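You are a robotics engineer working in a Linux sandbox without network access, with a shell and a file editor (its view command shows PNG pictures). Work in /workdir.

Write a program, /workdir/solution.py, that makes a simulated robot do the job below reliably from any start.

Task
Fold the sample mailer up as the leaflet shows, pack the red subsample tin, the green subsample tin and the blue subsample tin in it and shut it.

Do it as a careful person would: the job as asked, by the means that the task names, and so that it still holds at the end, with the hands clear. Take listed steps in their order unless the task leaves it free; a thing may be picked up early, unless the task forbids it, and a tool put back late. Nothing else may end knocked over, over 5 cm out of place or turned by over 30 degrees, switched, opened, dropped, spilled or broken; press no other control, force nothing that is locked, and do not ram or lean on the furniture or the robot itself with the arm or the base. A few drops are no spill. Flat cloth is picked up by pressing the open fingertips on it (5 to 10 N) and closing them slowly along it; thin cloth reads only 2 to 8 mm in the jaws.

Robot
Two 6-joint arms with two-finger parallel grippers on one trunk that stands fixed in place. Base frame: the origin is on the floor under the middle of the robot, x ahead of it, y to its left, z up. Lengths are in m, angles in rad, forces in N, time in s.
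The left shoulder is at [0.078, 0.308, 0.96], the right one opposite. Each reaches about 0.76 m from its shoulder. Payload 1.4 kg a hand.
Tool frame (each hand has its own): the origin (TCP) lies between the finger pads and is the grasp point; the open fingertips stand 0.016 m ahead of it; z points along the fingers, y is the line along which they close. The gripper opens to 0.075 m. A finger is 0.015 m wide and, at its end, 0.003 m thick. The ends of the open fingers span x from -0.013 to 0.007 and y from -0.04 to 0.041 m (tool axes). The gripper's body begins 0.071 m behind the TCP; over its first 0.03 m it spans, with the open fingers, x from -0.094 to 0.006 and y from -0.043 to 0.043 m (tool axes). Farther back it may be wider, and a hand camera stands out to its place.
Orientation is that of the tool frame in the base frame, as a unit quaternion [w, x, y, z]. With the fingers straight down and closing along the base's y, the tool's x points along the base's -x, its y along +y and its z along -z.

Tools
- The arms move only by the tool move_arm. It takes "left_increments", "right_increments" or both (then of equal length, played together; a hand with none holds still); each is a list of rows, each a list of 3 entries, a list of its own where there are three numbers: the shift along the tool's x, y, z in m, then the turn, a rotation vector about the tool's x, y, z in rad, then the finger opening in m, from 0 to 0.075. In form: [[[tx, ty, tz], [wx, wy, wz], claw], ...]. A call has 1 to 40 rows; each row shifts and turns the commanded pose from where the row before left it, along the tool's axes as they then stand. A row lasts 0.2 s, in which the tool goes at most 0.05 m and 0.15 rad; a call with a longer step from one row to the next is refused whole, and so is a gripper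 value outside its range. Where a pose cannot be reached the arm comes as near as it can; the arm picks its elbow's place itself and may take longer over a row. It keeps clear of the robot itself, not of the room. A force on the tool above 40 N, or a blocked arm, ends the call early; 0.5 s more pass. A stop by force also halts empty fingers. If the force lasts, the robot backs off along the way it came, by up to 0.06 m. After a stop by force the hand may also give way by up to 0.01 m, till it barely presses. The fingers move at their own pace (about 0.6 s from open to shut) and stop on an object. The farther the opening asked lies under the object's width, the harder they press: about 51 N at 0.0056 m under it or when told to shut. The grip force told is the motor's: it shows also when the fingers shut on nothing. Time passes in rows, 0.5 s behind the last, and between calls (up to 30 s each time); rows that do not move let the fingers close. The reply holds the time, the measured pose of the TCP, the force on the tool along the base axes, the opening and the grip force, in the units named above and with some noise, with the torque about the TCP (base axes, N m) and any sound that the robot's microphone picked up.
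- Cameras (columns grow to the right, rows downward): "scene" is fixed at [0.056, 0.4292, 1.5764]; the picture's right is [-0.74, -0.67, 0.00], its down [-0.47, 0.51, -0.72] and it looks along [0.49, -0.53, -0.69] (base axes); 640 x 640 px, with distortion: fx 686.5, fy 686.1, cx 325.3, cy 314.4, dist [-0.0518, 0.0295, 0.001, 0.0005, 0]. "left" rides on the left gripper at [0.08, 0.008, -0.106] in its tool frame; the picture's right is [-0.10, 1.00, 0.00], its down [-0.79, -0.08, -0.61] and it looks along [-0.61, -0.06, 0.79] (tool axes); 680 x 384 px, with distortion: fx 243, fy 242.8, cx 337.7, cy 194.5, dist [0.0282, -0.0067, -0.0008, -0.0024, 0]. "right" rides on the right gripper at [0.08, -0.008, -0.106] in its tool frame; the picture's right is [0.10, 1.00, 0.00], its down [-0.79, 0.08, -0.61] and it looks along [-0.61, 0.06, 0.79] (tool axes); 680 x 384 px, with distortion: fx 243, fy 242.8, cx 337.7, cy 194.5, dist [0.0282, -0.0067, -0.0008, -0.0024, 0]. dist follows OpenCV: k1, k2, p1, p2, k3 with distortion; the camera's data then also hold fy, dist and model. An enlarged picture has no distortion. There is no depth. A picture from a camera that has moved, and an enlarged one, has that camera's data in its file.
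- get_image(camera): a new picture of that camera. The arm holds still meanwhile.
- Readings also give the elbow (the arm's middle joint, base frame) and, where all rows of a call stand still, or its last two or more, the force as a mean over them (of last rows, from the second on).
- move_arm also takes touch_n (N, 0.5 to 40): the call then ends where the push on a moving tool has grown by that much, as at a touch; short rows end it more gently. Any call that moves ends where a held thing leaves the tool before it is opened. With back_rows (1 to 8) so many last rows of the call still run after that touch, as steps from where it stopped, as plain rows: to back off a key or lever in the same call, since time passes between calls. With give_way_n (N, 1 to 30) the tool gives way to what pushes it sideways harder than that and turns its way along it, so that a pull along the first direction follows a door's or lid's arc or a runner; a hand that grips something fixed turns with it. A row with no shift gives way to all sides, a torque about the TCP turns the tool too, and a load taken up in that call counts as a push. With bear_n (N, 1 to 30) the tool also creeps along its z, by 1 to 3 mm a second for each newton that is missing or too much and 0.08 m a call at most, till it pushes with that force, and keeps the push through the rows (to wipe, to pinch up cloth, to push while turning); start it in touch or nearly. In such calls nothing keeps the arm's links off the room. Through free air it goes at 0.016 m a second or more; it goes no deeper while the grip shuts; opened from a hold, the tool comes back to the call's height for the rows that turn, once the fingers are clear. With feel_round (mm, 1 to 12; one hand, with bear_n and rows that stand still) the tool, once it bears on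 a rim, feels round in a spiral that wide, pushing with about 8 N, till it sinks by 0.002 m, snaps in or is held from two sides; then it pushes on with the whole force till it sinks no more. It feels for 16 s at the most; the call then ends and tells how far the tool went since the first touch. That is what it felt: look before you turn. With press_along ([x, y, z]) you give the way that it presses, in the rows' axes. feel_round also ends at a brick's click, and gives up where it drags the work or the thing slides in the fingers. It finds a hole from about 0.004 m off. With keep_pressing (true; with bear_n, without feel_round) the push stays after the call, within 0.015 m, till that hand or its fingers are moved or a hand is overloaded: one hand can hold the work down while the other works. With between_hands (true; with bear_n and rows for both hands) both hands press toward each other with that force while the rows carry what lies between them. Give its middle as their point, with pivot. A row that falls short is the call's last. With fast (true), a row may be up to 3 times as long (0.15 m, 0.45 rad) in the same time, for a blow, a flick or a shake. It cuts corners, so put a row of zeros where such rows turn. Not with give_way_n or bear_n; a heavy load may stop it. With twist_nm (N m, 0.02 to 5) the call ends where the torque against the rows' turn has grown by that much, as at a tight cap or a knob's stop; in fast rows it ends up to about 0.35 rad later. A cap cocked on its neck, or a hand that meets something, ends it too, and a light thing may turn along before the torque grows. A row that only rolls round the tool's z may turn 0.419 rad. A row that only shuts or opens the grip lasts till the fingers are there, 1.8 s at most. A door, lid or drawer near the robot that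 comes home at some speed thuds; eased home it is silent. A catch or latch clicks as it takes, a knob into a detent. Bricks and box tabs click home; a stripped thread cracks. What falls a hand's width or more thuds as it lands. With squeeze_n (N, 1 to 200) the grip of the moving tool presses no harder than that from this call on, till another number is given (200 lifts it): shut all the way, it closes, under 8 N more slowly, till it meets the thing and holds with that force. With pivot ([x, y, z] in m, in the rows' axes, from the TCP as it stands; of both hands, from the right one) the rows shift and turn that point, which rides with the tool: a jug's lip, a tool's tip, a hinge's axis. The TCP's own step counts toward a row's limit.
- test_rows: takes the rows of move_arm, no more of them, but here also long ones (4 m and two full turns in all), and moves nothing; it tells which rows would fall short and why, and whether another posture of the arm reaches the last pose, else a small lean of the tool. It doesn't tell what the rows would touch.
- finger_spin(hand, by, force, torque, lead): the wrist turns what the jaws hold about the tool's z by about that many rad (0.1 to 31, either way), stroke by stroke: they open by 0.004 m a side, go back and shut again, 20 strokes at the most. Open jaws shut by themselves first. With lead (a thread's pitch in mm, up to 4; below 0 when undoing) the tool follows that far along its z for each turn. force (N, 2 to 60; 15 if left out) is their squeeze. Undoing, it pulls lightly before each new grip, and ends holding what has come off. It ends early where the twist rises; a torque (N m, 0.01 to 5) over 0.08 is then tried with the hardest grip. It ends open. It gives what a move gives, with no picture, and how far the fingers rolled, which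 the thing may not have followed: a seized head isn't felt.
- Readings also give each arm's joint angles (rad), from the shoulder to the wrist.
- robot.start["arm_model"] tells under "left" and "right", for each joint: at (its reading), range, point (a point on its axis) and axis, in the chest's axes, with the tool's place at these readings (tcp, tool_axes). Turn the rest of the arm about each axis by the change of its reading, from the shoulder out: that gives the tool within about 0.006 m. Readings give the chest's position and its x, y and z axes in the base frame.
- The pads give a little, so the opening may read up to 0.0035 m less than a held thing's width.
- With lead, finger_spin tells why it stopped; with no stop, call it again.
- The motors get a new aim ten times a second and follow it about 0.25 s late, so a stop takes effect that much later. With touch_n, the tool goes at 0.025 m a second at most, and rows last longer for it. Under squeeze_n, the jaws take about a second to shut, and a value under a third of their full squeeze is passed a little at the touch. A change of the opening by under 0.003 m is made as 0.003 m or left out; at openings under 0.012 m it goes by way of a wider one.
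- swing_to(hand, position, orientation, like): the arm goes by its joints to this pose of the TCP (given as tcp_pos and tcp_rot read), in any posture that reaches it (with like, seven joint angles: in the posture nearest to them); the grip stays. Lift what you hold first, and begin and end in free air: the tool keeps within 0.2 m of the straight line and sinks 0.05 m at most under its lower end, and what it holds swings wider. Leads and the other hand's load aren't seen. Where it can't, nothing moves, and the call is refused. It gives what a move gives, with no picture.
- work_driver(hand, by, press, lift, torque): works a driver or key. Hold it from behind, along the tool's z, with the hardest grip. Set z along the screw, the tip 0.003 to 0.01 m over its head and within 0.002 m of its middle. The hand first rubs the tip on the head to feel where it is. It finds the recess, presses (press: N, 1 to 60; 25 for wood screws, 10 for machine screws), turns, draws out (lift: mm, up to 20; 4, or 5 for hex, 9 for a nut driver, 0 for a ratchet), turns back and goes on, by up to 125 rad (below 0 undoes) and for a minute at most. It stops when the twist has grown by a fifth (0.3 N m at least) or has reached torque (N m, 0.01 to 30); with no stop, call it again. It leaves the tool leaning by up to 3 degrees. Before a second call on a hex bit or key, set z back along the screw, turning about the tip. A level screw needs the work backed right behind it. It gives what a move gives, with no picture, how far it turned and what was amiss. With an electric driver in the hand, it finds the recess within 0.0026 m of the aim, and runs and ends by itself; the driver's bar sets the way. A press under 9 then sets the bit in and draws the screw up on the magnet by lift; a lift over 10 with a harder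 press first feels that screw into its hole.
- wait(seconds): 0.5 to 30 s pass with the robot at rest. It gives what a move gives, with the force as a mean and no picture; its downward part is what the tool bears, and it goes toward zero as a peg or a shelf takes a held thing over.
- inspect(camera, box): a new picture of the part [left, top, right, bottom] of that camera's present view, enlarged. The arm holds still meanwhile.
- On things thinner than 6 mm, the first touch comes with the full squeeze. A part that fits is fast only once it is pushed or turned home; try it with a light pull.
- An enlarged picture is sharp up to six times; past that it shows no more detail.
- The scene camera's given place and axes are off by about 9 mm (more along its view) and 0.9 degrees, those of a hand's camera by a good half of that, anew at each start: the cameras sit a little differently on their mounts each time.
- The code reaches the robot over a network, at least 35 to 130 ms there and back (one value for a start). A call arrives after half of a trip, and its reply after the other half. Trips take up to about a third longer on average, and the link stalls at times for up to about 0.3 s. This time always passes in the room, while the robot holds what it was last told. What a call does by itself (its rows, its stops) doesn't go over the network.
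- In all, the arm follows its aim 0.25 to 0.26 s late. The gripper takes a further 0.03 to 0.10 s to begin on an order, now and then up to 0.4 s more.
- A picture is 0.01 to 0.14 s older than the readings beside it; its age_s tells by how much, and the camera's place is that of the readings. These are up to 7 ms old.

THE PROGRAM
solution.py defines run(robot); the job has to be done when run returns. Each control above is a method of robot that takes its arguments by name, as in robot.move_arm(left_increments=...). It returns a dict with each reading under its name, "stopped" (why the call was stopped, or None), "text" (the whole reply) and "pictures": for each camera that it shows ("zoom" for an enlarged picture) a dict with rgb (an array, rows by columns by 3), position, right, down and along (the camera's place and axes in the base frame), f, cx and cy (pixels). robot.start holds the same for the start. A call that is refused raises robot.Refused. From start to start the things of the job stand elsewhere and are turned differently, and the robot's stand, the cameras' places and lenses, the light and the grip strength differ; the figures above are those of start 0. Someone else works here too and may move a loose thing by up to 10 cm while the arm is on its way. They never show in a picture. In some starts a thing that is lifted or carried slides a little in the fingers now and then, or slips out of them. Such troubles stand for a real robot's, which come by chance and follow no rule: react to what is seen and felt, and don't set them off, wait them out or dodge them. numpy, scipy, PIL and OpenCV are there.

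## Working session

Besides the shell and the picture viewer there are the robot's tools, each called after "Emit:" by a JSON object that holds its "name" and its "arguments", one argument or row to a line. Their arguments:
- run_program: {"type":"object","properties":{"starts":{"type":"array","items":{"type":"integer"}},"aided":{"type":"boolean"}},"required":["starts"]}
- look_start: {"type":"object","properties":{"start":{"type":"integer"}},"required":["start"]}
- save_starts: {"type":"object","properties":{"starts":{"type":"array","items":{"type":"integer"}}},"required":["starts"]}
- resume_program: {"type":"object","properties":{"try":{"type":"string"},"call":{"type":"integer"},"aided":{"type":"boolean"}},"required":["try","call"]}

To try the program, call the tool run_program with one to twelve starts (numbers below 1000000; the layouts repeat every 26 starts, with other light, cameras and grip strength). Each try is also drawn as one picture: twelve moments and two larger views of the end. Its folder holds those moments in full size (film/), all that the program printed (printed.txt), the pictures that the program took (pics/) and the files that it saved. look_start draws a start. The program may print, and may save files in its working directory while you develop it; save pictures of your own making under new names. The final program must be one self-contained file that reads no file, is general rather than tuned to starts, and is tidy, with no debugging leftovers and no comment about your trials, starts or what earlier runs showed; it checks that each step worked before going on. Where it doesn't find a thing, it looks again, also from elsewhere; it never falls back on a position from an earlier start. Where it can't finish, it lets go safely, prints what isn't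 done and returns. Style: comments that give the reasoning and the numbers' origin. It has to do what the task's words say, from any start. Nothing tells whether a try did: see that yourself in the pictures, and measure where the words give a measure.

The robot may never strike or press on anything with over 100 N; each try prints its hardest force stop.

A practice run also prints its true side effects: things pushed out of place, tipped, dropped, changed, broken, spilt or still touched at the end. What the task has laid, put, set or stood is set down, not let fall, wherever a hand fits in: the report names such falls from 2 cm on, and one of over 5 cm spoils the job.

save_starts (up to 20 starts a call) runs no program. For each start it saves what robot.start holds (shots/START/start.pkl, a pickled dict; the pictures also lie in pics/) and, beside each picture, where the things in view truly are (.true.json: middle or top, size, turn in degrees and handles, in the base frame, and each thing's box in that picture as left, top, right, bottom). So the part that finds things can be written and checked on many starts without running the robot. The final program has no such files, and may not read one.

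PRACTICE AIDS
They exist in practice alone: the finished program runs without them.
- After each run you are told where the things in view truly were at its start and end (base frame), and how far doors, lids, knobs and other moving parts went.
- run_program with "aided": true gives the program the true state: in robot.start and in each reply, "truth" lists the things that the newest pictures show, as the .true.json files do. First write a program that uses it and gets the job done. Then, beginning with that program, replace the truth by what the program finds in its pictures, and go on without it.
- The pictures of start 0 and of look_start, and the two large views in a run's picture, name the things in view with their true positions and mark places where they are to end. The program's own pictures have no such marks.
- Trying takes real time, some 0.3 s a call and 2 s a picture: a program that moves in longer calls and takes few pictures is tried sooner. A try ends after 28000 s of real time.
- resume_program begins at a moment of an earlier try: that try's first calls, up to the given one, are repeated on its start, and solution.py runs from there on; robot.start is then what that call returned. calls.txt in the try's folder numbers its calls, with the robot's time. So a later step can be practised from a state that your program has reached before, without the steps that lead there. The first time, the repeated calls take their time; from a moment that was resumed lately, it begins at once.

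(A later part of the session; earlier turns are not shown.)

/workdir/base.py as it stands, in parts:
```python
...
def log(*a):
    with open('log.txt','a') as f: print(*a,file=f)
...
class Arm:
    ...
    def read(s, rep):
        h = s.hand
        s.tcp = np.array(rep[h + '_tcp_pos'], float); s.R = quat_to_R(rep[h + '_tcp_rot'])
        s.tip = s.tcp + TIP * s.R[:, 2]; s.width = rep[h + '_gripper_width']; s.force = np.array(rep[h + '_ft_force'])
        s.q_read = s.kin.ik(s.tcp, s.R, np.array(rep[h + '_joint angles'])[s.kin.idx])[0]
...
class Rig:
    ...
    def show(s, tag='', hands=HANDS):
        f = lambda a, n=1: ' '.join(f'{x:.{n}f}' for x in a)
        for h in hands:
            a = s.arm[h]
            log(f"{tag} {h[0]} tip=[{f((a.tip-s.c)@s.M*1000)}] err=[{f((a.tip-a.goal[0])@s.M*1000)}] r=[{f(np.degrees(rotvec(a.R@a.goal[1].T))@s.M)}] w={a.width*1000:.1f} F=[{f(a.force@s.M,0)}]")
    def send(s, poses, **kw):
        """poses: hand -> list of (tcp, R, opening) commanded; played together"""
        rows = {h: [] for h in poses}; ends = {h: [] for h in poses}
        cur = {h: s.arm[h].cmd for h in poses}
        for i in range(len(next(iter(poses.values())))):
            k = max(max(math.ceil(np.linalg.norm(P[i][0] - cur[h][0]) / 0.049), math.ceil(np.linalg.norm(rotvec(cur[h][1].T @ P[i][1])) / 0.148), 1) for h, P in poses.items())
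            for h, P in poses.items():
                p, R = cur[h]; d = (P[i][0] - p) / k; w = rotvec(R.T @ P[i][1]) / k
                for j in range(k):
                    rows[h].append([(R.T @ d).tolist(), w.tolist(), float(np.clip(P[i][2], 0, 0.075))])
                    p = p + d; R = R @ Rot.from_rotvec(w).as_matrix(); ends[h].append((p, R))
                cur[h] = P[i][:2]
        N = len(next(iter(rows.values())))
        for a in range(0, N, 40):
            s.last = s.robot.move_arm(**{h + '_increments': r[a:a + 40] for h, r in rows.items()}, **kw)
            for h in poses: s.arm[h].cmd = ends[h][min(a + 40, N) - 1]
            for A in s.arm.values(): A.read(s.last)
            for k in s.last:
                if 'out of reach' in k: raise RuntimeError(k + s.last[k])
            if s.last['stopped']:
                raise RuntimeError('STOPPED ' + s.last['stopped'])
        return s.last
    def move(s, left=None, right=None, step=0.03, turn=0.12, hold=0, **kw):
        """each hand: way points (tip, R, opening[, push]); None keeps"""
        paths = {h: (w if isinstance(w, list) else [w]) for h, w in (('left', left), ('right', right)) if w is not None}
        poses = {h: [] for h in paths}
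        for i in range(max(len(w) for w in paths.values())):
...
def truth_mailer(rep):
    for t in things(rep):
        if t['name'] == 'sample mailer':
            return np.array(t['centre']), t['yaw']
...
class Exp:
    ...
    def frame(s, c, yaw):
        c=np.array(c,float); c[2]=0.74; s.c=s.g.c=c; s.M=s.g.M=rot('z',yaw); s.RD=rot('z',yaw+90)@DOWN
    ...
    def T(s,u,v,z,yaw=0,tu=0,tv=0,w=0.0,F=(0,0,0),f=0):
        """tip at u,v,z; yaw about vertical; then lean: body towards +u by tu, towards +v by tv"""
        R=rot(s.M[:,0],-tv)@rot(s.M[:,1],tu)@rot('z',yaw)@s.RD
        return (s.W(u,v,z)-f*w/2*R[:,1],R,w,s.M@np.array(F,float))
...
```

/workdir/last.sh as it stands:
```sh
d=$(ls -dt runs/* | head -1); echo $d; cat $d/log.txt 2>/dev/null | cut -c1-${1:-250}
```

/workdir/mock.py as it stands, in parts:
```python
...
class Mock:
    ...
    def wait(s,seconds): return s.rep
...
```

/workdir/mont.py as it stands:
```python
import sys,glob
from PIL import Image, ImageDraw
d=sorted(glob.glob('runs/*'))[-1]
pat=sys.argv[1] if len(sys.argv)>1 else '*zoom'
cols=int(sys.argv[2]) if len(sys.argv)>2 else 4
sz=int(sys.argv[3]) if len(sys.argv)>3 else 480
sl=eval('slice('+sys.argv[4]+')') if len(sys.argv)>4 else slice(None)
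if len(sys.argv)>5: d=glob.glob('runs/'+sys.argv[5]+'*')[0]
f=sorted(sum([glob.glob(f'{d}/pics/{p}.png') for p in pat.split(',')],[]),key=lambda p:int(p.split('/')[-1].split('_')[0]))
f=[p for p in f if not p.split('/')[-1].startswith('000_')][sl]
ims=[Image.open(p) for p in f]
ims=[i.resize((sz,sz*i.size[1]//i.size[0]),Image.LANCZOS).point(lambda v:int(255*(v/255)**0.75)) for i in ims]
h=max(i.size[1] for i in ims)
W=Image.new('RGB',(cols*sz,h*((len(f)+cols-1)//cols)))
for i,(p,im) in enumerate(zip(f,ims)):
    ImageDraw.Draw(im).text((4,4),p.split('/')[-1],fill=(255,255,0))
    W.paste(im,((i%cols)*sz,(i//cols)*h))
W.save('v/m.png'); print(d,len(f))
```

Emit:
{"name": "run_program", "arguments": {
  "starts": [14],
  "aided": true
}}

```text
start 14: the program ran to its end; ended at 79 s after 35 calls; force stops 0; side effects: mailer is still touched; picture: runs/016_start14/film.png
truly, at the start (base frame, m): sample mailer middle [0.415, -0.036, 0.741], turned -94.0 degrees; subsample tin middle [0.647, 0.247, 0.749], turned -32.0 degrees; sample mailer inside top [0.419, -0.037, 0.743], turned -94.0 degrees; subsample tin middle [0.669, 0.095, 0.749], turned 157.0 degrees; subsample tin middle [0.541, -0.316, 0.749], turned -140.0 degrees; sample mailer right front ear middle [0.329, -0.143, 0.741], turned to -0.0 degrees (shut 90.0, open 0.0); sample mailer right wall top middle [0.405, -0.191, 0.741], turned to -0.0 degrees (shut 90.0, open 0.0); sample mailer right outer wall middle [0.407, -0.158, 0.741], turned to -0.0 degrees (shut 90.0, open 0.0); sample mailer right inner wall middle [0.402, -0.222, 0.741], turned to -0.0 degrees (shut 90.0, open 0.0); sample mailer right back ear middle [0.486, -0.154, 0.741], turned to 0.0 degrees (shut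 90.0, open 0.0); sample mailer front wall middle [0.335, -0.031, 0.741], turned to -0.0 degrees (shut 90.0, open 0.0); sample mailer back wall middle [0.496, -0.042, 0.741], turned to -0.0 degrees (shut 90.0, open 0.0); sample mailer right lid wing middle [0.568, -0.15, 0.741], turned to 0.0 degrees (shut 90.0, open 0.0); sample mailer left front ear middle [0.344, 0.081, 0.741], turned to -0.0 degrees (shut 90.0, open 0.0); sample mailer lid middle [0.574, -0.047, 0.741], turned to -0.0 degrees (shut 90.0, open 0.0); sample mailer left outer wall middle [0.423, 0.086, 0.741], turned to -0.0 degrees (shut 90.0, open 0.0)
truly, at the end (base frame, m): sample mailer middle [0.42, -0.039, 0.741], turned -91.0 degrees; subsample tin middle [0.647, 0.247, 0.749], turned -32.0 degrees; sample mailer inside top [0.424, -0.039, 0.743], turned -91.0 degrees; subsample tin middle [0.669, 0.095, 0.749], turned 157.0 degrees; subsample tin middle [0.541, -0.316, 0.749], turned -140.0 degrees; sample mailer left outer wall middle [0.421, 0.083, 0.742], turned to 0.6 degrees (shut 90.0, open 0.0); sample mailer left wall top middle [0.422, 0.115, 0.742], turned to 0.0 degrees (shut 90.0, open 0.0); sample mailer front wall middle [0.339, -0.038, 0.742], turned to 0.5 degrees (shut 90.0, open 0.0); sample mailer left front ear middle [0.342, 0.074, 0.742], turned to 1.1 degrees (shut 90.0, open 0.0); sample mailer left back ear middle [0.5, 0.072, 0.742], turned to 1.0 degrees (shut 90.0, open 0.0); sample mailer right front ear middle [0.339, -0.151, 0.742], turned to -0.0 degrees (shut 90.0, open 0.0); sample mailer left inner wall middle [0.422, 0.147, 0.743], turned to -0.0 degrees (shut 90.0, open 0.0); sample mailer back wall middle [0.5, -0.041, 0.742], turned to 0.0 degrees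 (shut 90.0, open 0.0); sample mailer right outer wall middle [0.418, -0.162, 0.742], turned to 0.1 degrees (shut 90.0, open 0.0); sample mailer right wall top middle [0.418, -0.194, 0.742], turned to 0.0 degrees (shut 90.0, open 0.0); sample mailer left lid wing middle [0.581, 0.061, 0.742], turned to 1.2 degrees (shut 90.0, open 0.0)
truly, parts that move: sample mailer right front ear turns from 90 (shut) to 0 (open) degrees: -0 at the start, -0 to -0 on the way, -0 at the end; sample mailer right wall top turns from 90 (shut) to 0 (open) degrees: -0 at the start, -0 to -0 on the way, 0 at the end; sample mailer right outer wall turns from 90 (shut) to 0 (open) degrees: -0 at the start, -0 to 0.1 on the way, 0.1 at the end; sample mailer right inner wall turns from 90 (shut) to 0 (open) degrees: -0 at the start, -0 to -0 on the way, -0 at the end; sample mailer right back ear turns from 90 (shut) to 0 (open) degrees: 0 at the start, 0 to 0 on the way, 0 at the end; sample mailer front wall turns from 90 (shut) to 0 (open) degrees: -0 at the start, -0 to 4.1 on the way, 0.5 at the end; sample mailer back wall turns from 90 (shut) to 0 (open) degrees: -0 at the start, -0 to -0 on the way, 0 at the end; sample mailer right lid wing turns from 90 (shut) to 0 (open) degrees: 0 at the start, 0 to 0 on the way, 0 at the end
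```

```bash
cd /workdir; sh last.sh; python3 mont.py '*zoom' 6 320
```

```text
runs/016_start14
b l tip=[-68.8 -11.9 2.2] err=[1.2 -1.9 -0.8] r=[-0.2 0.3 0.3] w=0.0 F=[-1 0 10]
b r tip=[57.5 -93.4 -4.1] err=[2.5 -1.2 -1.4] r=[-0.0 -0.3 -0.1] w=60.0 F=[-1 -1 2]
s M[415, -36, 741] -94 tilt0
edge l tip=[-68.4 -11.9 2.1] err=[1.6 -1.9 -0.9] r=[-0.2 0.1 0.2] w=0.0 F=[-1 -2 10]
edge r tip=[50.7 -68.8 2.5] err=[-4.3 7.4 5.3] r=[1.3 0.8 0.0] w=60.0 F=[3 -5 2]
s M[416, -37, 741] -93 tilt0
arc l tip=[-67.7 -12.1 2.4] err=[2.3 -2.1 -0.6] r=[-0.2 -0.2 0.2] w=0.0 F=[-2 -1 9]
arc r tip=[52.2 -68.9 12.7] err=[-2.8 5.3 0.4] r=[1.1 0.4 0.2] w=60.0 F=[1 -2 -5]
s M[417, -38, 743] -92 tilt1 fw=4
arc l tip=[-66.7 -11.3 2.2] err=[3.3 -1.3 -0.8] r=[-0.1 -0.6 0.1] w=0.0 F=[-1 -0 9]
arc r tip=[50.9 -61.5 29.4] err=[-4.1 6.9 3.2] r=[1.2 0.5 0.2] w=60.0 F=[0 -0 -4]
s M[420, -39, 741] -91 tilt0
arc l tip=[-66.6 -11.3 2.1] err=[3.4 -1.3 -0.9] r=[-0.1 -0.7 0.1] w=0.0 F=[-2 -0 10]
arc r tip=[48.2 -48.7 43.0] err=[-6.8 10.5 4.8] r=[2.3 1.3 0.0] w=60.0 F=[0 -2 -3]
s M[420, -39, 741] -91 tilt0
v-78 z27 l tip=[-66.6 -11.3 2.1] err=[3.4 -1.3 -0.9] r=[-0.1 -0.7 0.1] w=0.0 F=[-1 -0 10]
v-78 z27 r tip=[53.8 -49.8 39.1] err=[-1.2 0.4 0.8] r=[0.1 0.3 0.2] w=60.0 F=[3 -3 1]
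s M[420, -39, 741] -91 tilt0
v-125 z27 l tip=[-66.6 -11.3 2.1] err=[3.4 -1.3 -0.9] r=[-0.2 -0.7 0.1] w=0.0 F=[-0 -1 10]
v-125 z27 r tip=[55.2 -96.9 36.7] err=[0.2 0.3 -1.5] r=[0.3 0.1 0.1] w=60.0 F=[-5 3 -2]
s M[420, -39, 741] -91 tilt0
v-56 z27 l tip=[-66.6 -11.4 2.1] err=[3.4 -1.4 -0.9] r=[-0.2 -0.7 0.1] w=0.0 F=[-1 0 10]
v-56 z27 r tip=[54.0 -28.5 38.7] err=[-1.0 -0.3 0.5] r=[-0.2 0.3 -0.1] w=60.0 F=[4 -4 1]
s M[420, -39, 741] -91 tilt0
v-115 z27 l tip=[-66.6 -11.4 2.1] err=[3.4 -1.4 -0.9] r=[-0.2 -0.7 0.1] w=0.0 F=[-2 -1 9]
v-115 z27 r tip=[53.2 -86.3 37.4] err=[-1.8 0.9 -0.9] r=[0.2 0.1 -0.0] w=60.0 F=[-4 3 -2]
s M[420, -39, 741] -91 tilt0
v-40 z30 l tip=[-66.6 -11.4 2.2] err=[3.4 -1.4 -0.8] r=[-0.2 -0.9 0.1] w=0.0 F=[-0 -0 10]
v-40 z30 r tip=[54.3 -13.4 41.7] err=[-0.7 -1.2 0.4] r=[0.1 0.4 0.0] w=60.0 F=[4 -4 2]
s M[420, -39, 741] -91 tilt0
v-110 z30 l tip=[-66.5 -11.5 2.2] err=[3.5 -1.5 -0.8] r=[-0.2 -0.9 0.1] w=0.0 F=[-1 1 10]
v-110 z30 r tip=[53.6 -81.0 41.7] err=[-1.4 1.2 0.4] r=[0.2 0.1 -0.0] w=60.0 F=[-5 3 -1]
s M[420, -39, 741] -91 tilt0
v-25 z30 l tip=[-66.4 -11.5 2.2] err=[3.6 -1.5 -0.8] r=[-0.3 -1.0 0.1] w=0.0 F=[-2 1 9]
v-25 z30 r tip=[53.9 1.8 42.4] err=[-1.1 -1.0 1.1] r=[0.2 0.3 0.0] w=60.0 F=[4 -5 2]
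s M[420, -39, 741] -91 tilt0
v-100 z30 l tip=[-66.4 -11.5 2.2] err=[3.6 -1.5 -0.8] r=[-0.3 -1.0 0.1] w=0.0 F=[-3 0 10]
v-100 z30 r tip=[55.8 -72.9 39.3] err=[0.8 -0.7 -2.0] r=[0.0 -0.2 -0.0] w=60.0 F=[-4 3 -1]
s M[420, -39, 741] -91 tilt0
v-12 z22 l tip=[-66.4 -11.6 2.1] err=[3.6 -1.6 -0.9] r=[-0.3 -1.1 0.1] w=0.0 F=[-1 0 10]
v-12 z22 r tip=[54.5 15.2 33.6] err=[-0.5 -0.6 0.4] r=[0.4 0.2 0.2] w=60.0 F=[4 -6 2]
s M[420, -39, 741] -91 tilt0
v-100 z30 l tip=[-66.4 -11.6 2.1] err=[3.6 -1.6 -0.9] r=[-0.3 -1.1 0.1] w=0.0 F=[-2 0 9]
v-100 z30 r tip=[56.1 -71.9 41.0] err=[1.1 0.3 -0.2] r=[0.3 0.3 0.0] w=60.0 F=[-4 4 -1]
s M[420, -39, 741] -91 tilt0
w M[420, -39, 741] -91 tilt0
w M[420, -39, 741] -91 tilt0
runs/016_start14 17
```

```bash
cd /workdir; cat > e.py <<'E'
def run(robot):
    x=Exp(robot); g=x.g; x.frame(*truth_mailer(robot.start)); T=x.T
    def Rr(v,z,l,w=0.075,F=0,wc=None):
        p=T(28,v,z,90,0,l,w=w,f=-1,F=(0,0,-F)); return (p[0],p[1],w if wc is None else wc,p[3])
    def look(tag): g.show(tag,['right']); x.look('   ',(20,-60,30),0.25)
    g.move(right=Rr(-44,80,-12))
    g.move(right=[Rr(-44,3,-12),Rr(-44,3,-12,F=8)],step=0.015); look('b')
    g.move(right=Rr(-44,3,-12,0.064,8,0.056),hold=5,squeeze_n=4); look('sq')
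    for l in (0,15,30,42):
        g.move(right=Rr(-44,3,l,0.064,8,0.056),turn=0.07); look(f'l{l}')
    g.move(right=Rr(-44,3,42,0.075,8),hold=3); look('open')
    g.move(right=Rr(-44,90,20,0.075,0),hold=3); look('up')
    robot.wait(seconds=20); look('w')
E
cat base.py e.py > solution.py; python3 mock.py 14
```

```text
14 call 6 UNREACHABLE right [ 0.343 -0.059  0.761] 0.000 [ 0.62  1.23  0.86  1.53  1.21 -0.97]
```

Emit:
{"name": "run_program", "arguments": {
  "starts": [14],
  "aided": true
}}

```text
start 14: the program crashed; ended at 12 s after 11 calls; force stops 0; side effects: mailer front is still touched; picture: runs/017_start14/film.png
truly, at the start (base frame, m): sample mailer middle [0.415, -0.036, 0.741], turned -94.0 degrees; subsample tin middle [0.647, 0.247, 0.749], turned -32.0 degrees; sample mailer inside top [0.419, -0.037, 0.743], turned -94.0 degrees; subsample tin middle [0.669, 0.095, 0.749], turned 157.0 degrees; subsample tin middle [0.541, -0.316, 0.749], turned -140.0 degrees; sample mailer right front ear middle [0.329, -0.143, 0.741], turned to -0.0 degrees (shut 90.0, open 0.0); sample mailer right wall top middle [0.405, -0.191, 0.741], turned to -0.0 degrees (shut 90.0, open 0.0); sample mailer right outer wall middle [0.407, -0.158, 0.741], turned to -0.0 degrees (shut 90.0, open 0.0); sample mailer right inner wall middle [0.402, -0.222, 0.741], turned to -0.0 degrees (shut 90.0, open 0.0); sample mailer right back ear middle [0.486, -0.154, 0.741], turned to 0.0 degrees (shut 90.0, open 0.0); sample mailer front wall middle [0.335, -0.031, 0.741], turned to -0.0 degrees (shut 90.0, open 0.0); sample mailer back wall middle [0.496, -0.042, 0.741], turned to -0.0 degrees (shut 90.0, open 0.0); sample mailer right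 lid wing middle [0.568, -0.15, 0.741], turned to 0.0 degrees (shut 90.0, open 0.0); sample mailer left front ear middle [0.344, 0.081, 0.741], turned to -0.0 degrees (shut 90.0, open 0.0); sample mailer lid middle [0.574, -0.047, 0.741], turned to -0.0 degrees (shut 90.0, open 0.0); sample mailer left outer wall middle [0.423, 0.086, 0.741], turned to -0.0 degrees (shut 90.0, open 0.0)
truly, at the end (base frame, m): sample mailer middle [0.414, -0.036, 0.741], turned -94.0 degrees; subsample tin middle [0.647, 0.247, 0.749], turned -32.0 degrees; sample mailer inside top [0.418, -0.036, 0.743], turned -94.0 degrees; subsample tin middle [0.669, 0.095, 0.749], turned 157.0 degrees; subsample tin middle [0.541, -0.316, 0.749], turned -140.0 degrees; sample mailer front wall middle [0.334, -0.031, 0.741], turned to 0.0 degrees (shut 90.0, open 0.0); sample mailer right front ear middle [0.328, -0.143, 0.741], turned to 0.0 degrees (shut 90.0, open 0.0); sample mailer right outer wall middle [0.406, -0.158, 0.742], turned to 0.4 degrees (shut 90.0, open 0.0); sample mailer left front ear middle [0.343, 0.081, 0.742], turned to 0.0 degrees (shut 90.0, open 0.0); sample mailer right wall top middle [0.404, -0.191, 0.742], turned to -0.0 degrees (shut 90.0, open 0.0); sample mailer back wall middle [0.495, -0.042, 0.742], turned to -0.0 degrees (shut 90.0, open 0.0); sample mailer left outer wall middle [0.423, 0.086, 0.742], turned to 0.0 degrees (shut 90.0, open 0.0); sample mailer right back ear middle [0.485, -0.154, 0.742], turned to -0.0 degrees (shut 90.0, open 0.0); sample mailer right inner wall middle [0.401, -0.222, 0.742], turned to -0.0 degrees (shut 90.0, open 0.0); sample mailer left wall top middle [0.425, 0.118, 0.742], turned to -0.0 degrees (shut 90.0, open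 0.0); sample mailer left back ear middle [0.501, 0.071, 0.742], turned to 0.0 degrees (shut 90.0, open 0.0)
truly, parts that move: sample mailer right front ear turns from 90 (shut) to 0 (open) degrees: -0 at the start, -0 to -0 on the way, 0 at the end; sample mailer right wall top turns from 90 (shut) to 0 (open) degrees: -0 at the start, -0 to -0 on the way, -0 at the end; sample mailer right outer wall turns from 90 (shut) to 0 (open) degrees: -0 at the start, -0 to 0.4 on the way, 0.4 at the end; sample mailer right inner wall turns from 90 (shut) to 0 (open) degrees: -0 at the start, -0 to -0 on the way, -0 at the end; sample mailer right back ear turns from 90 (shut) to 0 (open) degrees: 0 at the start, 0 to 0 on the way, -0 at the end; sample mailer front wall turns from 90 (shut) to 0 (open) degrees: -0 at the start, -0 to -0 on the way, 0 at the end; sample mailer back wall turns from 90 (shut) to 0 (open) degrees: -0 at the start, -0 to -0 on the way, -0 at the end; sample mailer right lid wing turns from 90 (shut) to 0 (open) degrees: 0 at the start, 0 to 0 on the way, 0 at the end
Traceback (most recent call last):
  File "solution.py", line 190, in run
    g.move(right=Rr(-44,3,l,0.064,8,0.056),turn=0.07); look(f'l{l}')
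    ~~~~~~^^^^^^^^^^^^^^^^^^^^^^^^^^^^^^^^^^^^^^^^^^^
  File "solution.py", line 132, in move
    poses[h].append(A.aim(c[0] + t * (g[0] - c[0]), c[1] @ Rot.from_rotvec(t * w).as_matrix(), c[3] + t * (g[3] - c[3])) + (c[2] + t * (g[2] - c[2]),))
                    ~~~~~^^^^^^^^^^^^^^^^^^^^^^^^^^^^^^^^^^^^^^^^^^^^^^^^^^^^^^^^^^^^^^^^^^^^^^^^^^^^^^^^^^^^^^^^^^^^^^^
  File "solution.py", line 79, in aim
    if miss > 0.001 or (q < s.kin.lo + 0.04).any() or (q > s.kin.hi - 0.04).any() or q[2] < 0.2: raise RuntimeError(f'UNREACHABLE {s.hand} {np.round(tip, 3)} {miss:.3f} {np.round(q, 2)}')
                                                                                                 ^^^^^^^^^^^^^^^^^^^^^^^^^^^^^^^^^^^^^^^^^^^^^^^^^^^^^^^^^^^^^^^^^^^^^^^^^^^^^^^^^^^^^^^^^^
RuntimeError: UNREACHABLE right [ 0.343 -0.059  0.761] 0.000 [ 0.62  1.23  0.86  1.53  1.21 -0.97]
```

```bash
cd /workdir; sh last.sh; python3 mont.py '*zoom' 5 380
```

```text
runs/017_start14
b r tip=[31.5 -84.8 -7.7] err=[3.5 -4.1 -2.9] r=[-0.2 -1.0 0.5] w=75.0 F=[-0 -1 11]
    M[415, -36, 741] -94 tilt0
sq r tip=[31.8 -77.0 -5.8] err=[3.8 -1.7 -2.2] r=[0.1 -1.2 0.3] w=57.0 F=[1 -4 8]
    M[414, -36, 741] -94 tilt0
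l0 r tip=[30.9 -79.5 2.8] err=[2.9 -3.5 -0.2] r=[0.3 -1.0 -0.5] w=56.8 F=[4 -6 8]
    M[414, -36, 741] -94 tilt0
l15 r tip=[29.5 -79.4 14.8] err=[1.5 -4.5 3.5] r=[0.2 -1.1 -0.6] w=56.6 F=[3 -6 11]
    M[414, -36, 741] -94 tilt0
l30 r tip=[26.9 -75.3 27.2] err=[-1.1 -3.6 8.2] r=[-0.1 -0.9 -0.8] w=56.2 F=[3 -7 12]
    M[414, -36, 741] -94 tilt0
runs/017_start14 5
```

View /workdir/v/m.png

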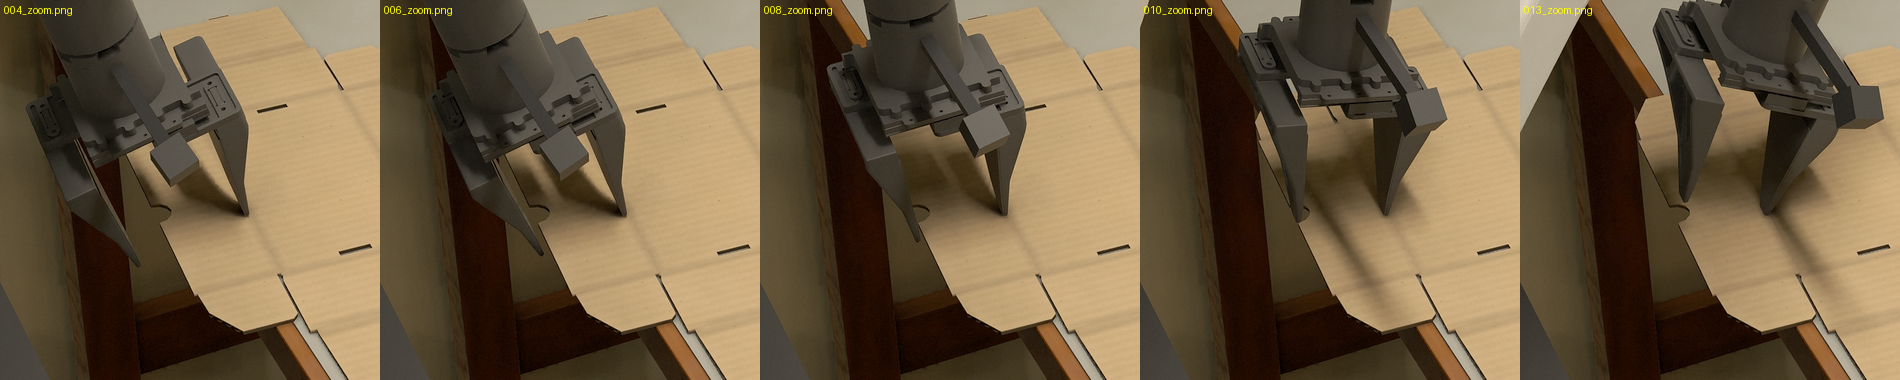

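```bash
cd /workdir; cat > e.py <<'E'
def run(robot):
    x=Exp(robot); g=x.g; x.frame(*truth_mailer(robot.start)); T=x.T
    def Rr(v,z,l,w=0.075,F=0,wc=None):
        p=T(32,v,z,90,0,l,w=w,f=-1,F=(0,0,-F)); return (p[0],p[1],w if wc is None else wc,p[3])
    def look(tag): g.show(tag,['right']); x.look('   ',(20,-60,30),0.25)
    g.move(right=Rr(-38,80,-22))
    g.move(right=[Rr(-38,3,-22),Rr(-38,3,-22,F=10)],step=0.015); look('b')
    g.move(right=Rr(-38,3,-22,0.058,10,0.035),hold=8,squeeze_n=4); look('sq')
    for l in (-10,5,20,33):
        g.move(right=Rr(-38,3,l,0.058,10,0.035),turn=0.07); look(f'l{l}')
    g.move(right=Rr(-38,3,33,0.075,8),hold=3); look('open')
    g.move(right=Rr(-60,90,10,0.075,0),hold=3); look('up')
    robot.wait(seconds=20); look('w')
E
cat base.py e.py > solution.py; python3 mock.py 14
```

```text
14 call 6 UNREACHABLE right [ 0.351 -0.064  0.759] 0.000 [ 0.61  1.24  0.85  1.52  1.22 -0.98]
```

```bash
cd /workdir; sed -i 's/(-10,5,20,33)/(-10,5,18,28)/; s/Rr(-38,3,33/Rr(-38,3,28/' e.py; cat base.py e.py > solution.py; python3 mock.py 14
```

```text
14 ok 9 17
```

Emit:
{"name": "run_program", "arguments": {
  "starts": [14],
  "aided": true
}}

```text
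start 14: the program crashed; ended at 15 s after 12 calls; force stops 0; side effects: mailer front is still touched; picture: runs/018_start14/film.png
truly, at the start (base frame, m): sample mailer middle [0.415, -0.036, 0.741], turned -94.0 degrees; subsample tin middle [0.647, 0.247, 0.749], turned -32.0 degrees; sample mailer inside top [0.419, -0.037, 0.743], turned -94.0 degrees; subsample tin middle [0.669, 0.095, 0.749], turned 157.0 degrees; subsample tin middle [0.541, -0.316, 0.749], turned -140.0 degrees; sample mailer right front ear middle [0.329, -0.143, 0.741], turned to -0.0 degrees (shut 90.0, open 0.0); sample mailer right wall top middle [0.405, -0.191, 0.741], turned to -0.0 degrees (shut 90.0, open 0.0); sample mailer right outer wall middle [0.407, -0.158, 0.741], turned to -0.0 degrees (shut 90.0, open 0.0); sample mailer right inner wall middle [0.402, -0.222, 0.741], turned to -0.0 degrees (shut 90.0, open 0.0); sample mailer right back ear middle [0.486, -0.154, 0.741], turned to 0.0 degrees (shut 90.0, open 0.0); sample mailer front wall middle [0.335, -0.031, 0.741], turned to -0.0 degrees (shut 90.0, open 0.0); sample mailer back wall middle [0.496, -0.042, 0.741], turned to -0.0 degrees (shut 90.0, open 0.0); sample mailer right lid wing middle [0.568, -0.15, 0.741], turned to 0.0 degrees (shut 90.0, open 0.0); sample mailer left front ear middle [0.344, 0.081, 0.741], turned to -0.0 degrees (shut 90.0, open 0.0); sample mailer lid middle [0.574, -0.047, 0.741], turned to -0.0 degrees (shut 90.0, open 0.0); sample mailer left outer wall middle [0.423, 0.086, 0.741], turned to -0.0 degrees (shut 90.0, open 0.0)
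truly, at the end (base frame, m): sample mailer middle [0.419, -0.035, 0.741], turned -95.0 degrees; subsample tin middle [0.647, 0.247, 0.749], turned -32.0 degrees; sample mailer inside top [0.423, -0.036, 0.743], turned -95.0 degrees; subsample tin middle [0.669, 0.095, 0.749], turned 157.0 degrees; subsample tin middle [0.541, -0.316, 0.749], turned -140.0 degrees; sample mailer front wall middle [0.352, -0.029, 0.765], turned to 55.6 degrees (shut 90.0, open 0.0); sample mailer right front ear middle [0.342, -0.141, 0.764], turned to 0.0 degrees (shut 90.0, open 0.0); sample mailer right outer wall middle [0.408, -0.157, 0.742], turned to 0.2 degrees (shut 90.0, open 0.0); sample mailer left front ear middle [0.362, 0.083, 0.764], turned to 0.0 degrees (shut 90.0, open 0.0); sample mailer right wall top middle [0.405, -0.189, 0.742], turned to -0.0 degrees (shut 90.0, open 0.0); sample mailer back wall middle [0.499, -0.042, 0.742], turned to 0.1 degrees (shut 90.0, open 0.0); sample mailer left outer wall middle [0.43, 0.087, 0.742], turned to 0.0 degrees (shut 90.0, open 0.0); sample mailer right back ear middle [0.488, -0.154, 0.742], turned to 0.0 degrees (shut 90.0, open 0.0); sample mailer right inner wall middle [0.402, -0.221, 0.742], turned to -0.0 degrees (shut 90.0, open 0.0); sample mailer left wall top middle [0.433, 0.119, 0.742], turned to -0.0 degrees (shut 90.0, open 0.0); sample mailer left back ear middle [0.508, 0.07, 0.742], turned to 0.0 degrees (shut 90.0, open 0.0)
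truly, parts that move: sample mailer right front ear turns from 90 (shut) to 0 (open) degrees: -0 at the start, -0 to -0 on the way, 0 at the end; sample mailer right wall top turns from 90 (shut) to 0 (open) degrees: -0 at the start, -0 to -0 on the way, -0 at the end; sample mailer right outer wall turns from 90 (shut) to 0 (open) degrees: -0 at the start, -0 to 0.4 on the way, 0.2 at the end; sample mailer right inner wall turns from 90 (shut) to 0 (open) degrees: -0 at the start, -0 to -0 on the way, -0 at the end; sample mailer right back ear turns from 90 (shut) to 0 (open) degrees: 0 at the start, 0 to 0 on the way, 0 at the end; sample mailer front wall turns from 90 (shut) to 0 (open) degrees: -0 at the start, -0 to 55.6 on the way, 55.6 at the end; sample mailer back wall turns from 90 (shut) to 0 (open) degrees: -0 at the start, -0 to 0.1 on the way, 0.1 at the end; sample mailer right lid wing turns from 90 (shut) to 0 (open) degrees: 0 at the start, 0 to 0 on the way, 0 at the end
Traceback (most recent call last):
  File "solution.py", line 190, in run
    g.move(right=Rr(-38,3,l,0.058,10,0.035),turn=0.07); look(f'l{l}')
    ~~~~~~^^^^^^^^^^^^^^^^^^^^^^^^^^^^^^^^^^^^^^^^^^^^
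  File "solution.py", line 135, in move
    return s.send(poses, **kw)
           ~~~~~~^^^^^^^^^^^^^
  File "solution.py", line 116, in send
    raise RuntimeError('STOPPED ' + s.last['stopped'])
RuntimeError: STOPPED stopped in row 3 (right hand): the held thing left the tool; the commanded pose is now the measured one
```

```bash
cd /workdir; sh last.sh; python3 mont.py '*zoom' 5 380
```

```text
runs/018_start14
b r tip=[37.8 -77.8 -16.0] err=[5.8 -5.1 -4.9] r=[-0.6 -1.3 0.2] w=75.0 F=[-1 -1 12]
    M[415, -36, 741] -94 tilt0
sq r tip=[38.1 -69.3 -11.6] err=[6.1 -4.4 -3.7] r=[-0.7 -2.0 0.4] w=50.8 F=[1 -3 9]
    M[414, -36, 741] -94 tilt0 fw=3
l-10 r tip=[36.0 -68.4 -4.8] err=[4.0 -1.8 -2.8] r=[0.9 -1.6 -0.6] w=49.6 F=[3 -6 9]
    M[418, -36, 741] -95 tilt0 fw=15
l5 r tip=[34.7 -69.5 5.7] err=[2.7 -2.6 0.2] r=[1.0 -1.5 -0.8] w=49.6 F=[3 -7 12]
    M[419, -35, 741] -95 tilt0 fw=30
l18 r tip=[33.1 -68.4 15.9] err=[1.1 -2.8 4.0] r=[0.6 -1.4 -0.4] w=49.2 F=[3 -8 13]
    M[419, -35, 741] -95 tilt0 fw=43
runs/018_start14 5
```

View /workdir/v/m.png

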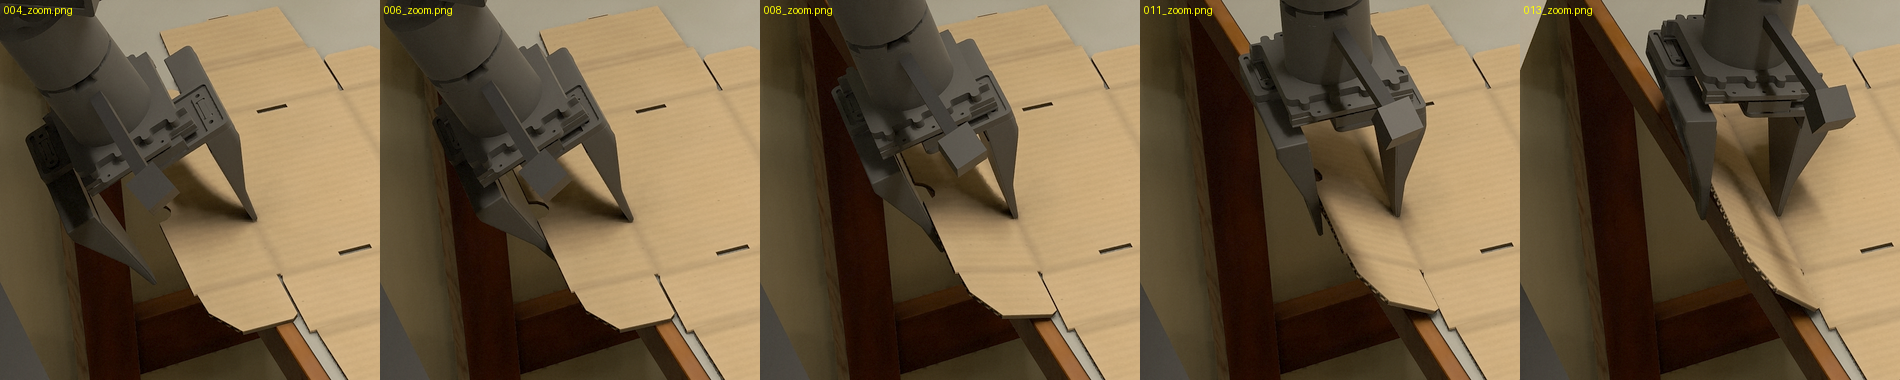

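```bash
cd /workdir; python3 - <<'E'
s=open('base.py').read()
s=s.replace("""            if s.last['stopped']:
                raise RuntimeError('STOPPED ' + s.last['stopped'])
""","""            if s.last['stopped']:
                log('STOPPED', s.last['stopped'])
                if 'now the measured' not in s.last['stopped']: raise RuntimeError('STOPPED ' + s.last['stopped'])
                for h in poses:
                    A = s.arm[h]; A.cmd = (A.tcp.copy(), A.R.copy()); A.q = A.q_read.copy(); A.goal = (A.tip.copy(), A.R.copy()) + A.goal[2:]
                break
""")
open('base.py','w').write(s)
E
cat > e.py <<'E'
def run(robot):
    x=Exp(robot); g=x.g; x.frame(*truth_mailer(robot.start)); T=x.T
    def Rr(v,z,l,w=0.075,F=0,wc=None,f=-1):
        p=T(32,v,z,90,0,l,w=w,f=f,F=(0,0,-F)); return (p[0],p[1],w if wc is None else wc,p[3])
    def look(tag): g.show(tag,['right']); x.look('   ',(20,-60,30),0.25)
    g.move(right=Rr(-36,80,-22))
    g.move(right=[Rr(-36,3,-22),Rr(-36,3,-22,F=10)],step=0.015)
    g.move(right=Rr(-36,3,-22,0.058,10,0.035),hold=8,squeeze_n=4)
    g.move(right=Rr(-36,3,25,0.058,10,0.035),turn=0.07); look('25')
    g.move(right=Rr(-36,3,25,0.075,8),hold=3); look('open')
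    g.move(right=Rr(-36,3,-22,0.075,10),hold=3); look('back')
    robot.wait(seconds=20); look('w')
    g.move(right=Rr(-36,3,-22,0.075,10),squeeze_n=12)
    for w in (0.055,0.045,0.035,0.025):
        g.move(right=Rr(-36,3,-22,w,10),hold=3); look(f'w{w}')
    g.move(right=Rr(-36,3,-22,0.075,10),hold=3); look('open')
    g.move(right=Rr(-36,3,0,0.075,10))
    for w in (0.04,0.03,0.02,0.012):
        g.move(right=Rr(-36,3,0,w,10),hold=3); look(f'w{w}')
    g.move(right=Rr(-36,3,0,0.075,10),hold=3); look('open')
    robot.wait(seconds=30); look('w')
E
cat base.py e.py > solution.py; python3 mock.py 14
```

```text
14 ok 18 32
```

Emit:
{"name": "run_program", "arguments": {
  "starts": [14],
  "aided": true
}}

```text
start 14: the program ran to its end; ended at 84 s after 35 calls; force stops 0; side effects: mailer is still touched; picture: runs/019_start14/film.png
truly, at the start (base frame, m): sample mailer middle [0.415, -0.036, 0.741], turned -94.0 degrees; subsample tin middle [0.647, 0.247, 0.749], turned -32.0 degrees; sample mailer inside top [0.419, -0.037, 0.743], turned -94.0 degrees; subsample tin middle [0.669, 0.095, 0.749], turned 157.0 degrees; subsample tin middle [0.541, -0.316, 0.749], turned -140.0 degrees; sample mailer right front ear middle [0.329, -0.143, 0.741], turned to -0.0 degrees (shut 90.0, open 0.0); sample mailer right wall top middle [0.405, -0.191, 0.741], turned to -0.0 degrees (shut 90.0, open 0.0); sample mailer right outer wall middle [0.407, -0.158, 0.741], turned to -0.0 degrees (shut 90.0, open 0.0); sample mailer right inner wall middle [0.402, -0.222, 0.741], turned to -0.0 degrees (shut 90.0, open 0.0); sample mailer right back ear middle [0.486, -0.154, 0.741], turned to 0.0 degrees (shut 90.0, open 0.0); sample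 mailer front wall middle [0.335, -0.031, 0.741], turned to -0.0 degrees (shut 90.0, open 0.0); sample mailer back wall middle [0.496, -0.042, 0.741], turned to -0.0 degrees (shut 90.0, open 0.0); sample mailer right lid wing middle [0.568, -0.15, 0.741], turned to 0.0 degrees (shut 90.0, open 0.0); sample mailer left front ear middle [0.344, 0.081, 0.741], turned to -0.0 degrees (shut 90.0, open 0.0); sample mailer lid middle [0.574, -0.047, 0.741], turned to -0.0 degrees (shut 90.0, open 0.0); sample mailer left outer wall middle [0.423, 0.086, 0.741], turned to -0.0 degrees (shut 90.0, open 0.0)
truly, at the end (base frame, m): sample mailer middle [0.429, -0.033, 0.741], turned -94.0 degrees; subsample tin middle [0.647, 0.247, 0.749], turned -32.0 degrees; sample mailer inside top [0.433, -0.033, 0.743], turned -94.0 degrees; subsample tin middle [0.669, 0.095, 0.749], turned 157.0 degrees; subsample tin middle [0.541, -0.316, 0.749], turned -140.0 degrees; sample mailer front wall middle [0.351, -0.027, 0.751], turned to 18.8 degrees (shut 90.0, open 0.0); sample mailer right front ear middle [0.344, -0.14, 0.75], turned to 0.0 degrees (shut 90.0, open 0.0); sample mailer right outer wall middle [0.421, -0.155, 0.742], turned to 0.0 degrees (shut 90.0, open 0.0); sample mailer left front ear middle [0.36, 0.085, 0.75], turned to 0.0 degrees (shut 90.0, open 0.0); sample mailer right wall top middle [0.419, -0.187, 0.742], turned to -0.0 degrees (shut 90.0, open 0.0); sample mailer back wall middle [0.51, -0.038, 0.742], turned to -0.0 degrees (shut 90.0, open 0.0); sample mailer left outer wall middle [0.438, 0.089, 0.742], turned to 0.2 degrees (shut 90.0, open 0.0); sample mailer right inner wall middle [0.416, -0.219, 0.742], turned to -0.0 degrees (shut 90.0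, open 0.0); sample mailer right back ear middle [0.5, -0.15, 0.742], turned to 0.0 degrees (shut 90.0, open 0.0); sample mailer left wall top middle [0.44, 0.122, 0.742], turned to -0.0 degrees (shut 90.0, open 0.0); sample mailer left back ear middle [0.516, 0.074, 0.742], turned to 0.2 degrees (shut 90.0, open 0.0)
truly, parts that move: sample mailer right front ear turns from 90 (shut) to 0 (open) degrees: -0 at the start, -0 to -0 on the way, 0 at the end; sample mailer right wall top turns from 90 (shut) to 0 (open) degrees: -0 at the start, -0 to -0 on the way, -0 at the end; sample mailer right outer wall turns from 90 (shut) to 0 (open) degrees: -0 at the start, -0 to 0.5 on the way, 0 at the end; sample mailer right inner wall turns from 90 (shut) to 0 (open) degrees: -0 at the start, -0 to -0 on the way, -0 at the end; sample mailer right back ear turns from 90 (shut) to 0 (open) degrees: 0 at the start, 0 to 0 on the way, 0 at the end; sample mailer front wall turns from 90 (shut) to 0 (open) degrees: -0 at the start, -0 to 44.9 on the way, 18.8 at the end; sample mailer back wall turns from 90 (shut) to 0 (open) degrees: -0 at the start, -0 to 0.1 on the way, -0 at the end; sample mailer right lid wing turns from 90 (shut) to 0 (open) degrees: 0 at the start, 0 to 0 on the way, 0 at the end
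```

```bash
cd /workdir; sh last.sh; python3 mont.py '*zoom' 5 380
```

```text
runs/019_start14
25 r tip=[30.1 -62.2 21.3] err=[-1.9 0.1 6.0] r=[1.2 -1.1 -0.6] w=51.2 F=[3 -8 13]
    M[425, -34, 741] -95 tilt0 fw=45
open r tip=[29.3 -74.0 27.1] err=[-2.7 -4.0 8.2] r=[-0.6 0.1 -0.9] w=74.4 F=[-4 3 9]
    M[425, -34, 741] -95 tilt0 fw=17
back r tip=[31.8 -73.9 -16.0] err=[-0.2 -3.2 -5.0] r=[-1.0 1.1 0.1] w=75.0 F=[-1 4 3]
    M[421, -34, 741] -95 tilt0 fw=17
w r tip=[31.8 -73.9 -16.0] err=[-0.2 -3.2 -5.0] r=[-1.0 1.1 0.1] w=75.0 F=[-1 4 3]
    M[421, -34, 741] -95 tilt0 fw=17
w0.055 r tip=[33.2 -67.7 -12.1] err=[1.2 -6.2 -4.8] r=[-2.0 0.3 0.3] w=58.0 F=[2 -2 5]
    M[419, -34, 742] -95 tilt0 fw=17
w0.045 r tip=[33.4 -63.7 -10.4] err=[1.4 -6.9 -5.0] r=[-1.5 0.0 0.3] w=46.8 F=[2 -2 5]
    M[418, -33, 742] -95 tilt0 fw=17
w0.035 r tip=[33.3 -59.7 -8.0] err=[1.3 -7.5 -4.4] r=[-1.7 -0.3 0.4] w=35.6 F=[3 -3 7]
    M[417, -33, 741] -95 tilt0 fw=27
w0.025 r tip=[33.3 -57.9 -7.0] err=[1.3 -10.3 -5.3] r=[-2.2 -0.3 0.4] w=30.8 F=[2 -5 8]
    M[416, -33, 741] -95 tilt0 fw=34
open r tip=[32.3 -70.9 -16.7] err=[0.3 -0.2 -5.7] r=[-0.0 0.9 0.1] w=75.0 F=[-3 4 2]
    M[424, -33, 742] -94 tilt0 fw=18
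w0.04 r tip=[31.6 -64.7 3.7] err=[-0.4 -8.7 0.7] r=[-1.4 -0.4 0.3] w=53.6 F=[2 -5 12]
    M[425, -32, 742] -94 tilt0 fw=18
w0.03 r tip=[31.5 -64.6 4.0] err=[-0.5 -13.6 1.0] r=[-1.9 -0.4 0.4] w=53.2 F=[3 -8 12]
    M[425, -32, 741] -94 tilt0 fw=19
w0.02 r tip=[31.2 -64.2 4.8] err=[-0.8 -18.2 1.8] r=[-2.9 -0.7 0.4] w=53.0 F=[2 -9 14]
    M[425, -32, 741] -94 tilt0 fw=20
w0.012 r tip=[31.2 -63.7 5.1] err=[-0.8 -21.7 2.1] r=[-3.7 -0.8 0.2] w=53.0 F=[2 -10 15]
    M[425, -32, 741] -94 tilt0 fw=21
open r tip=[30.2 -71.6 1.7] err=[-1.8 1.9 -1.3] r=[0.4 0.7 -0.1] w=75.0 F=[-1 3 7]
    M[429, -33, 742] -94 tilt0 fw=19
w r tip=[30.2 -71.6 1.7] err=[-1.8 1.9 -1.3] r=[0.4 0.7 -0.1] w=75.0 F=[-1 3 7]
    M[429, -33, 741] -94 tilt0 fw=19
runs/019_start14 15
```

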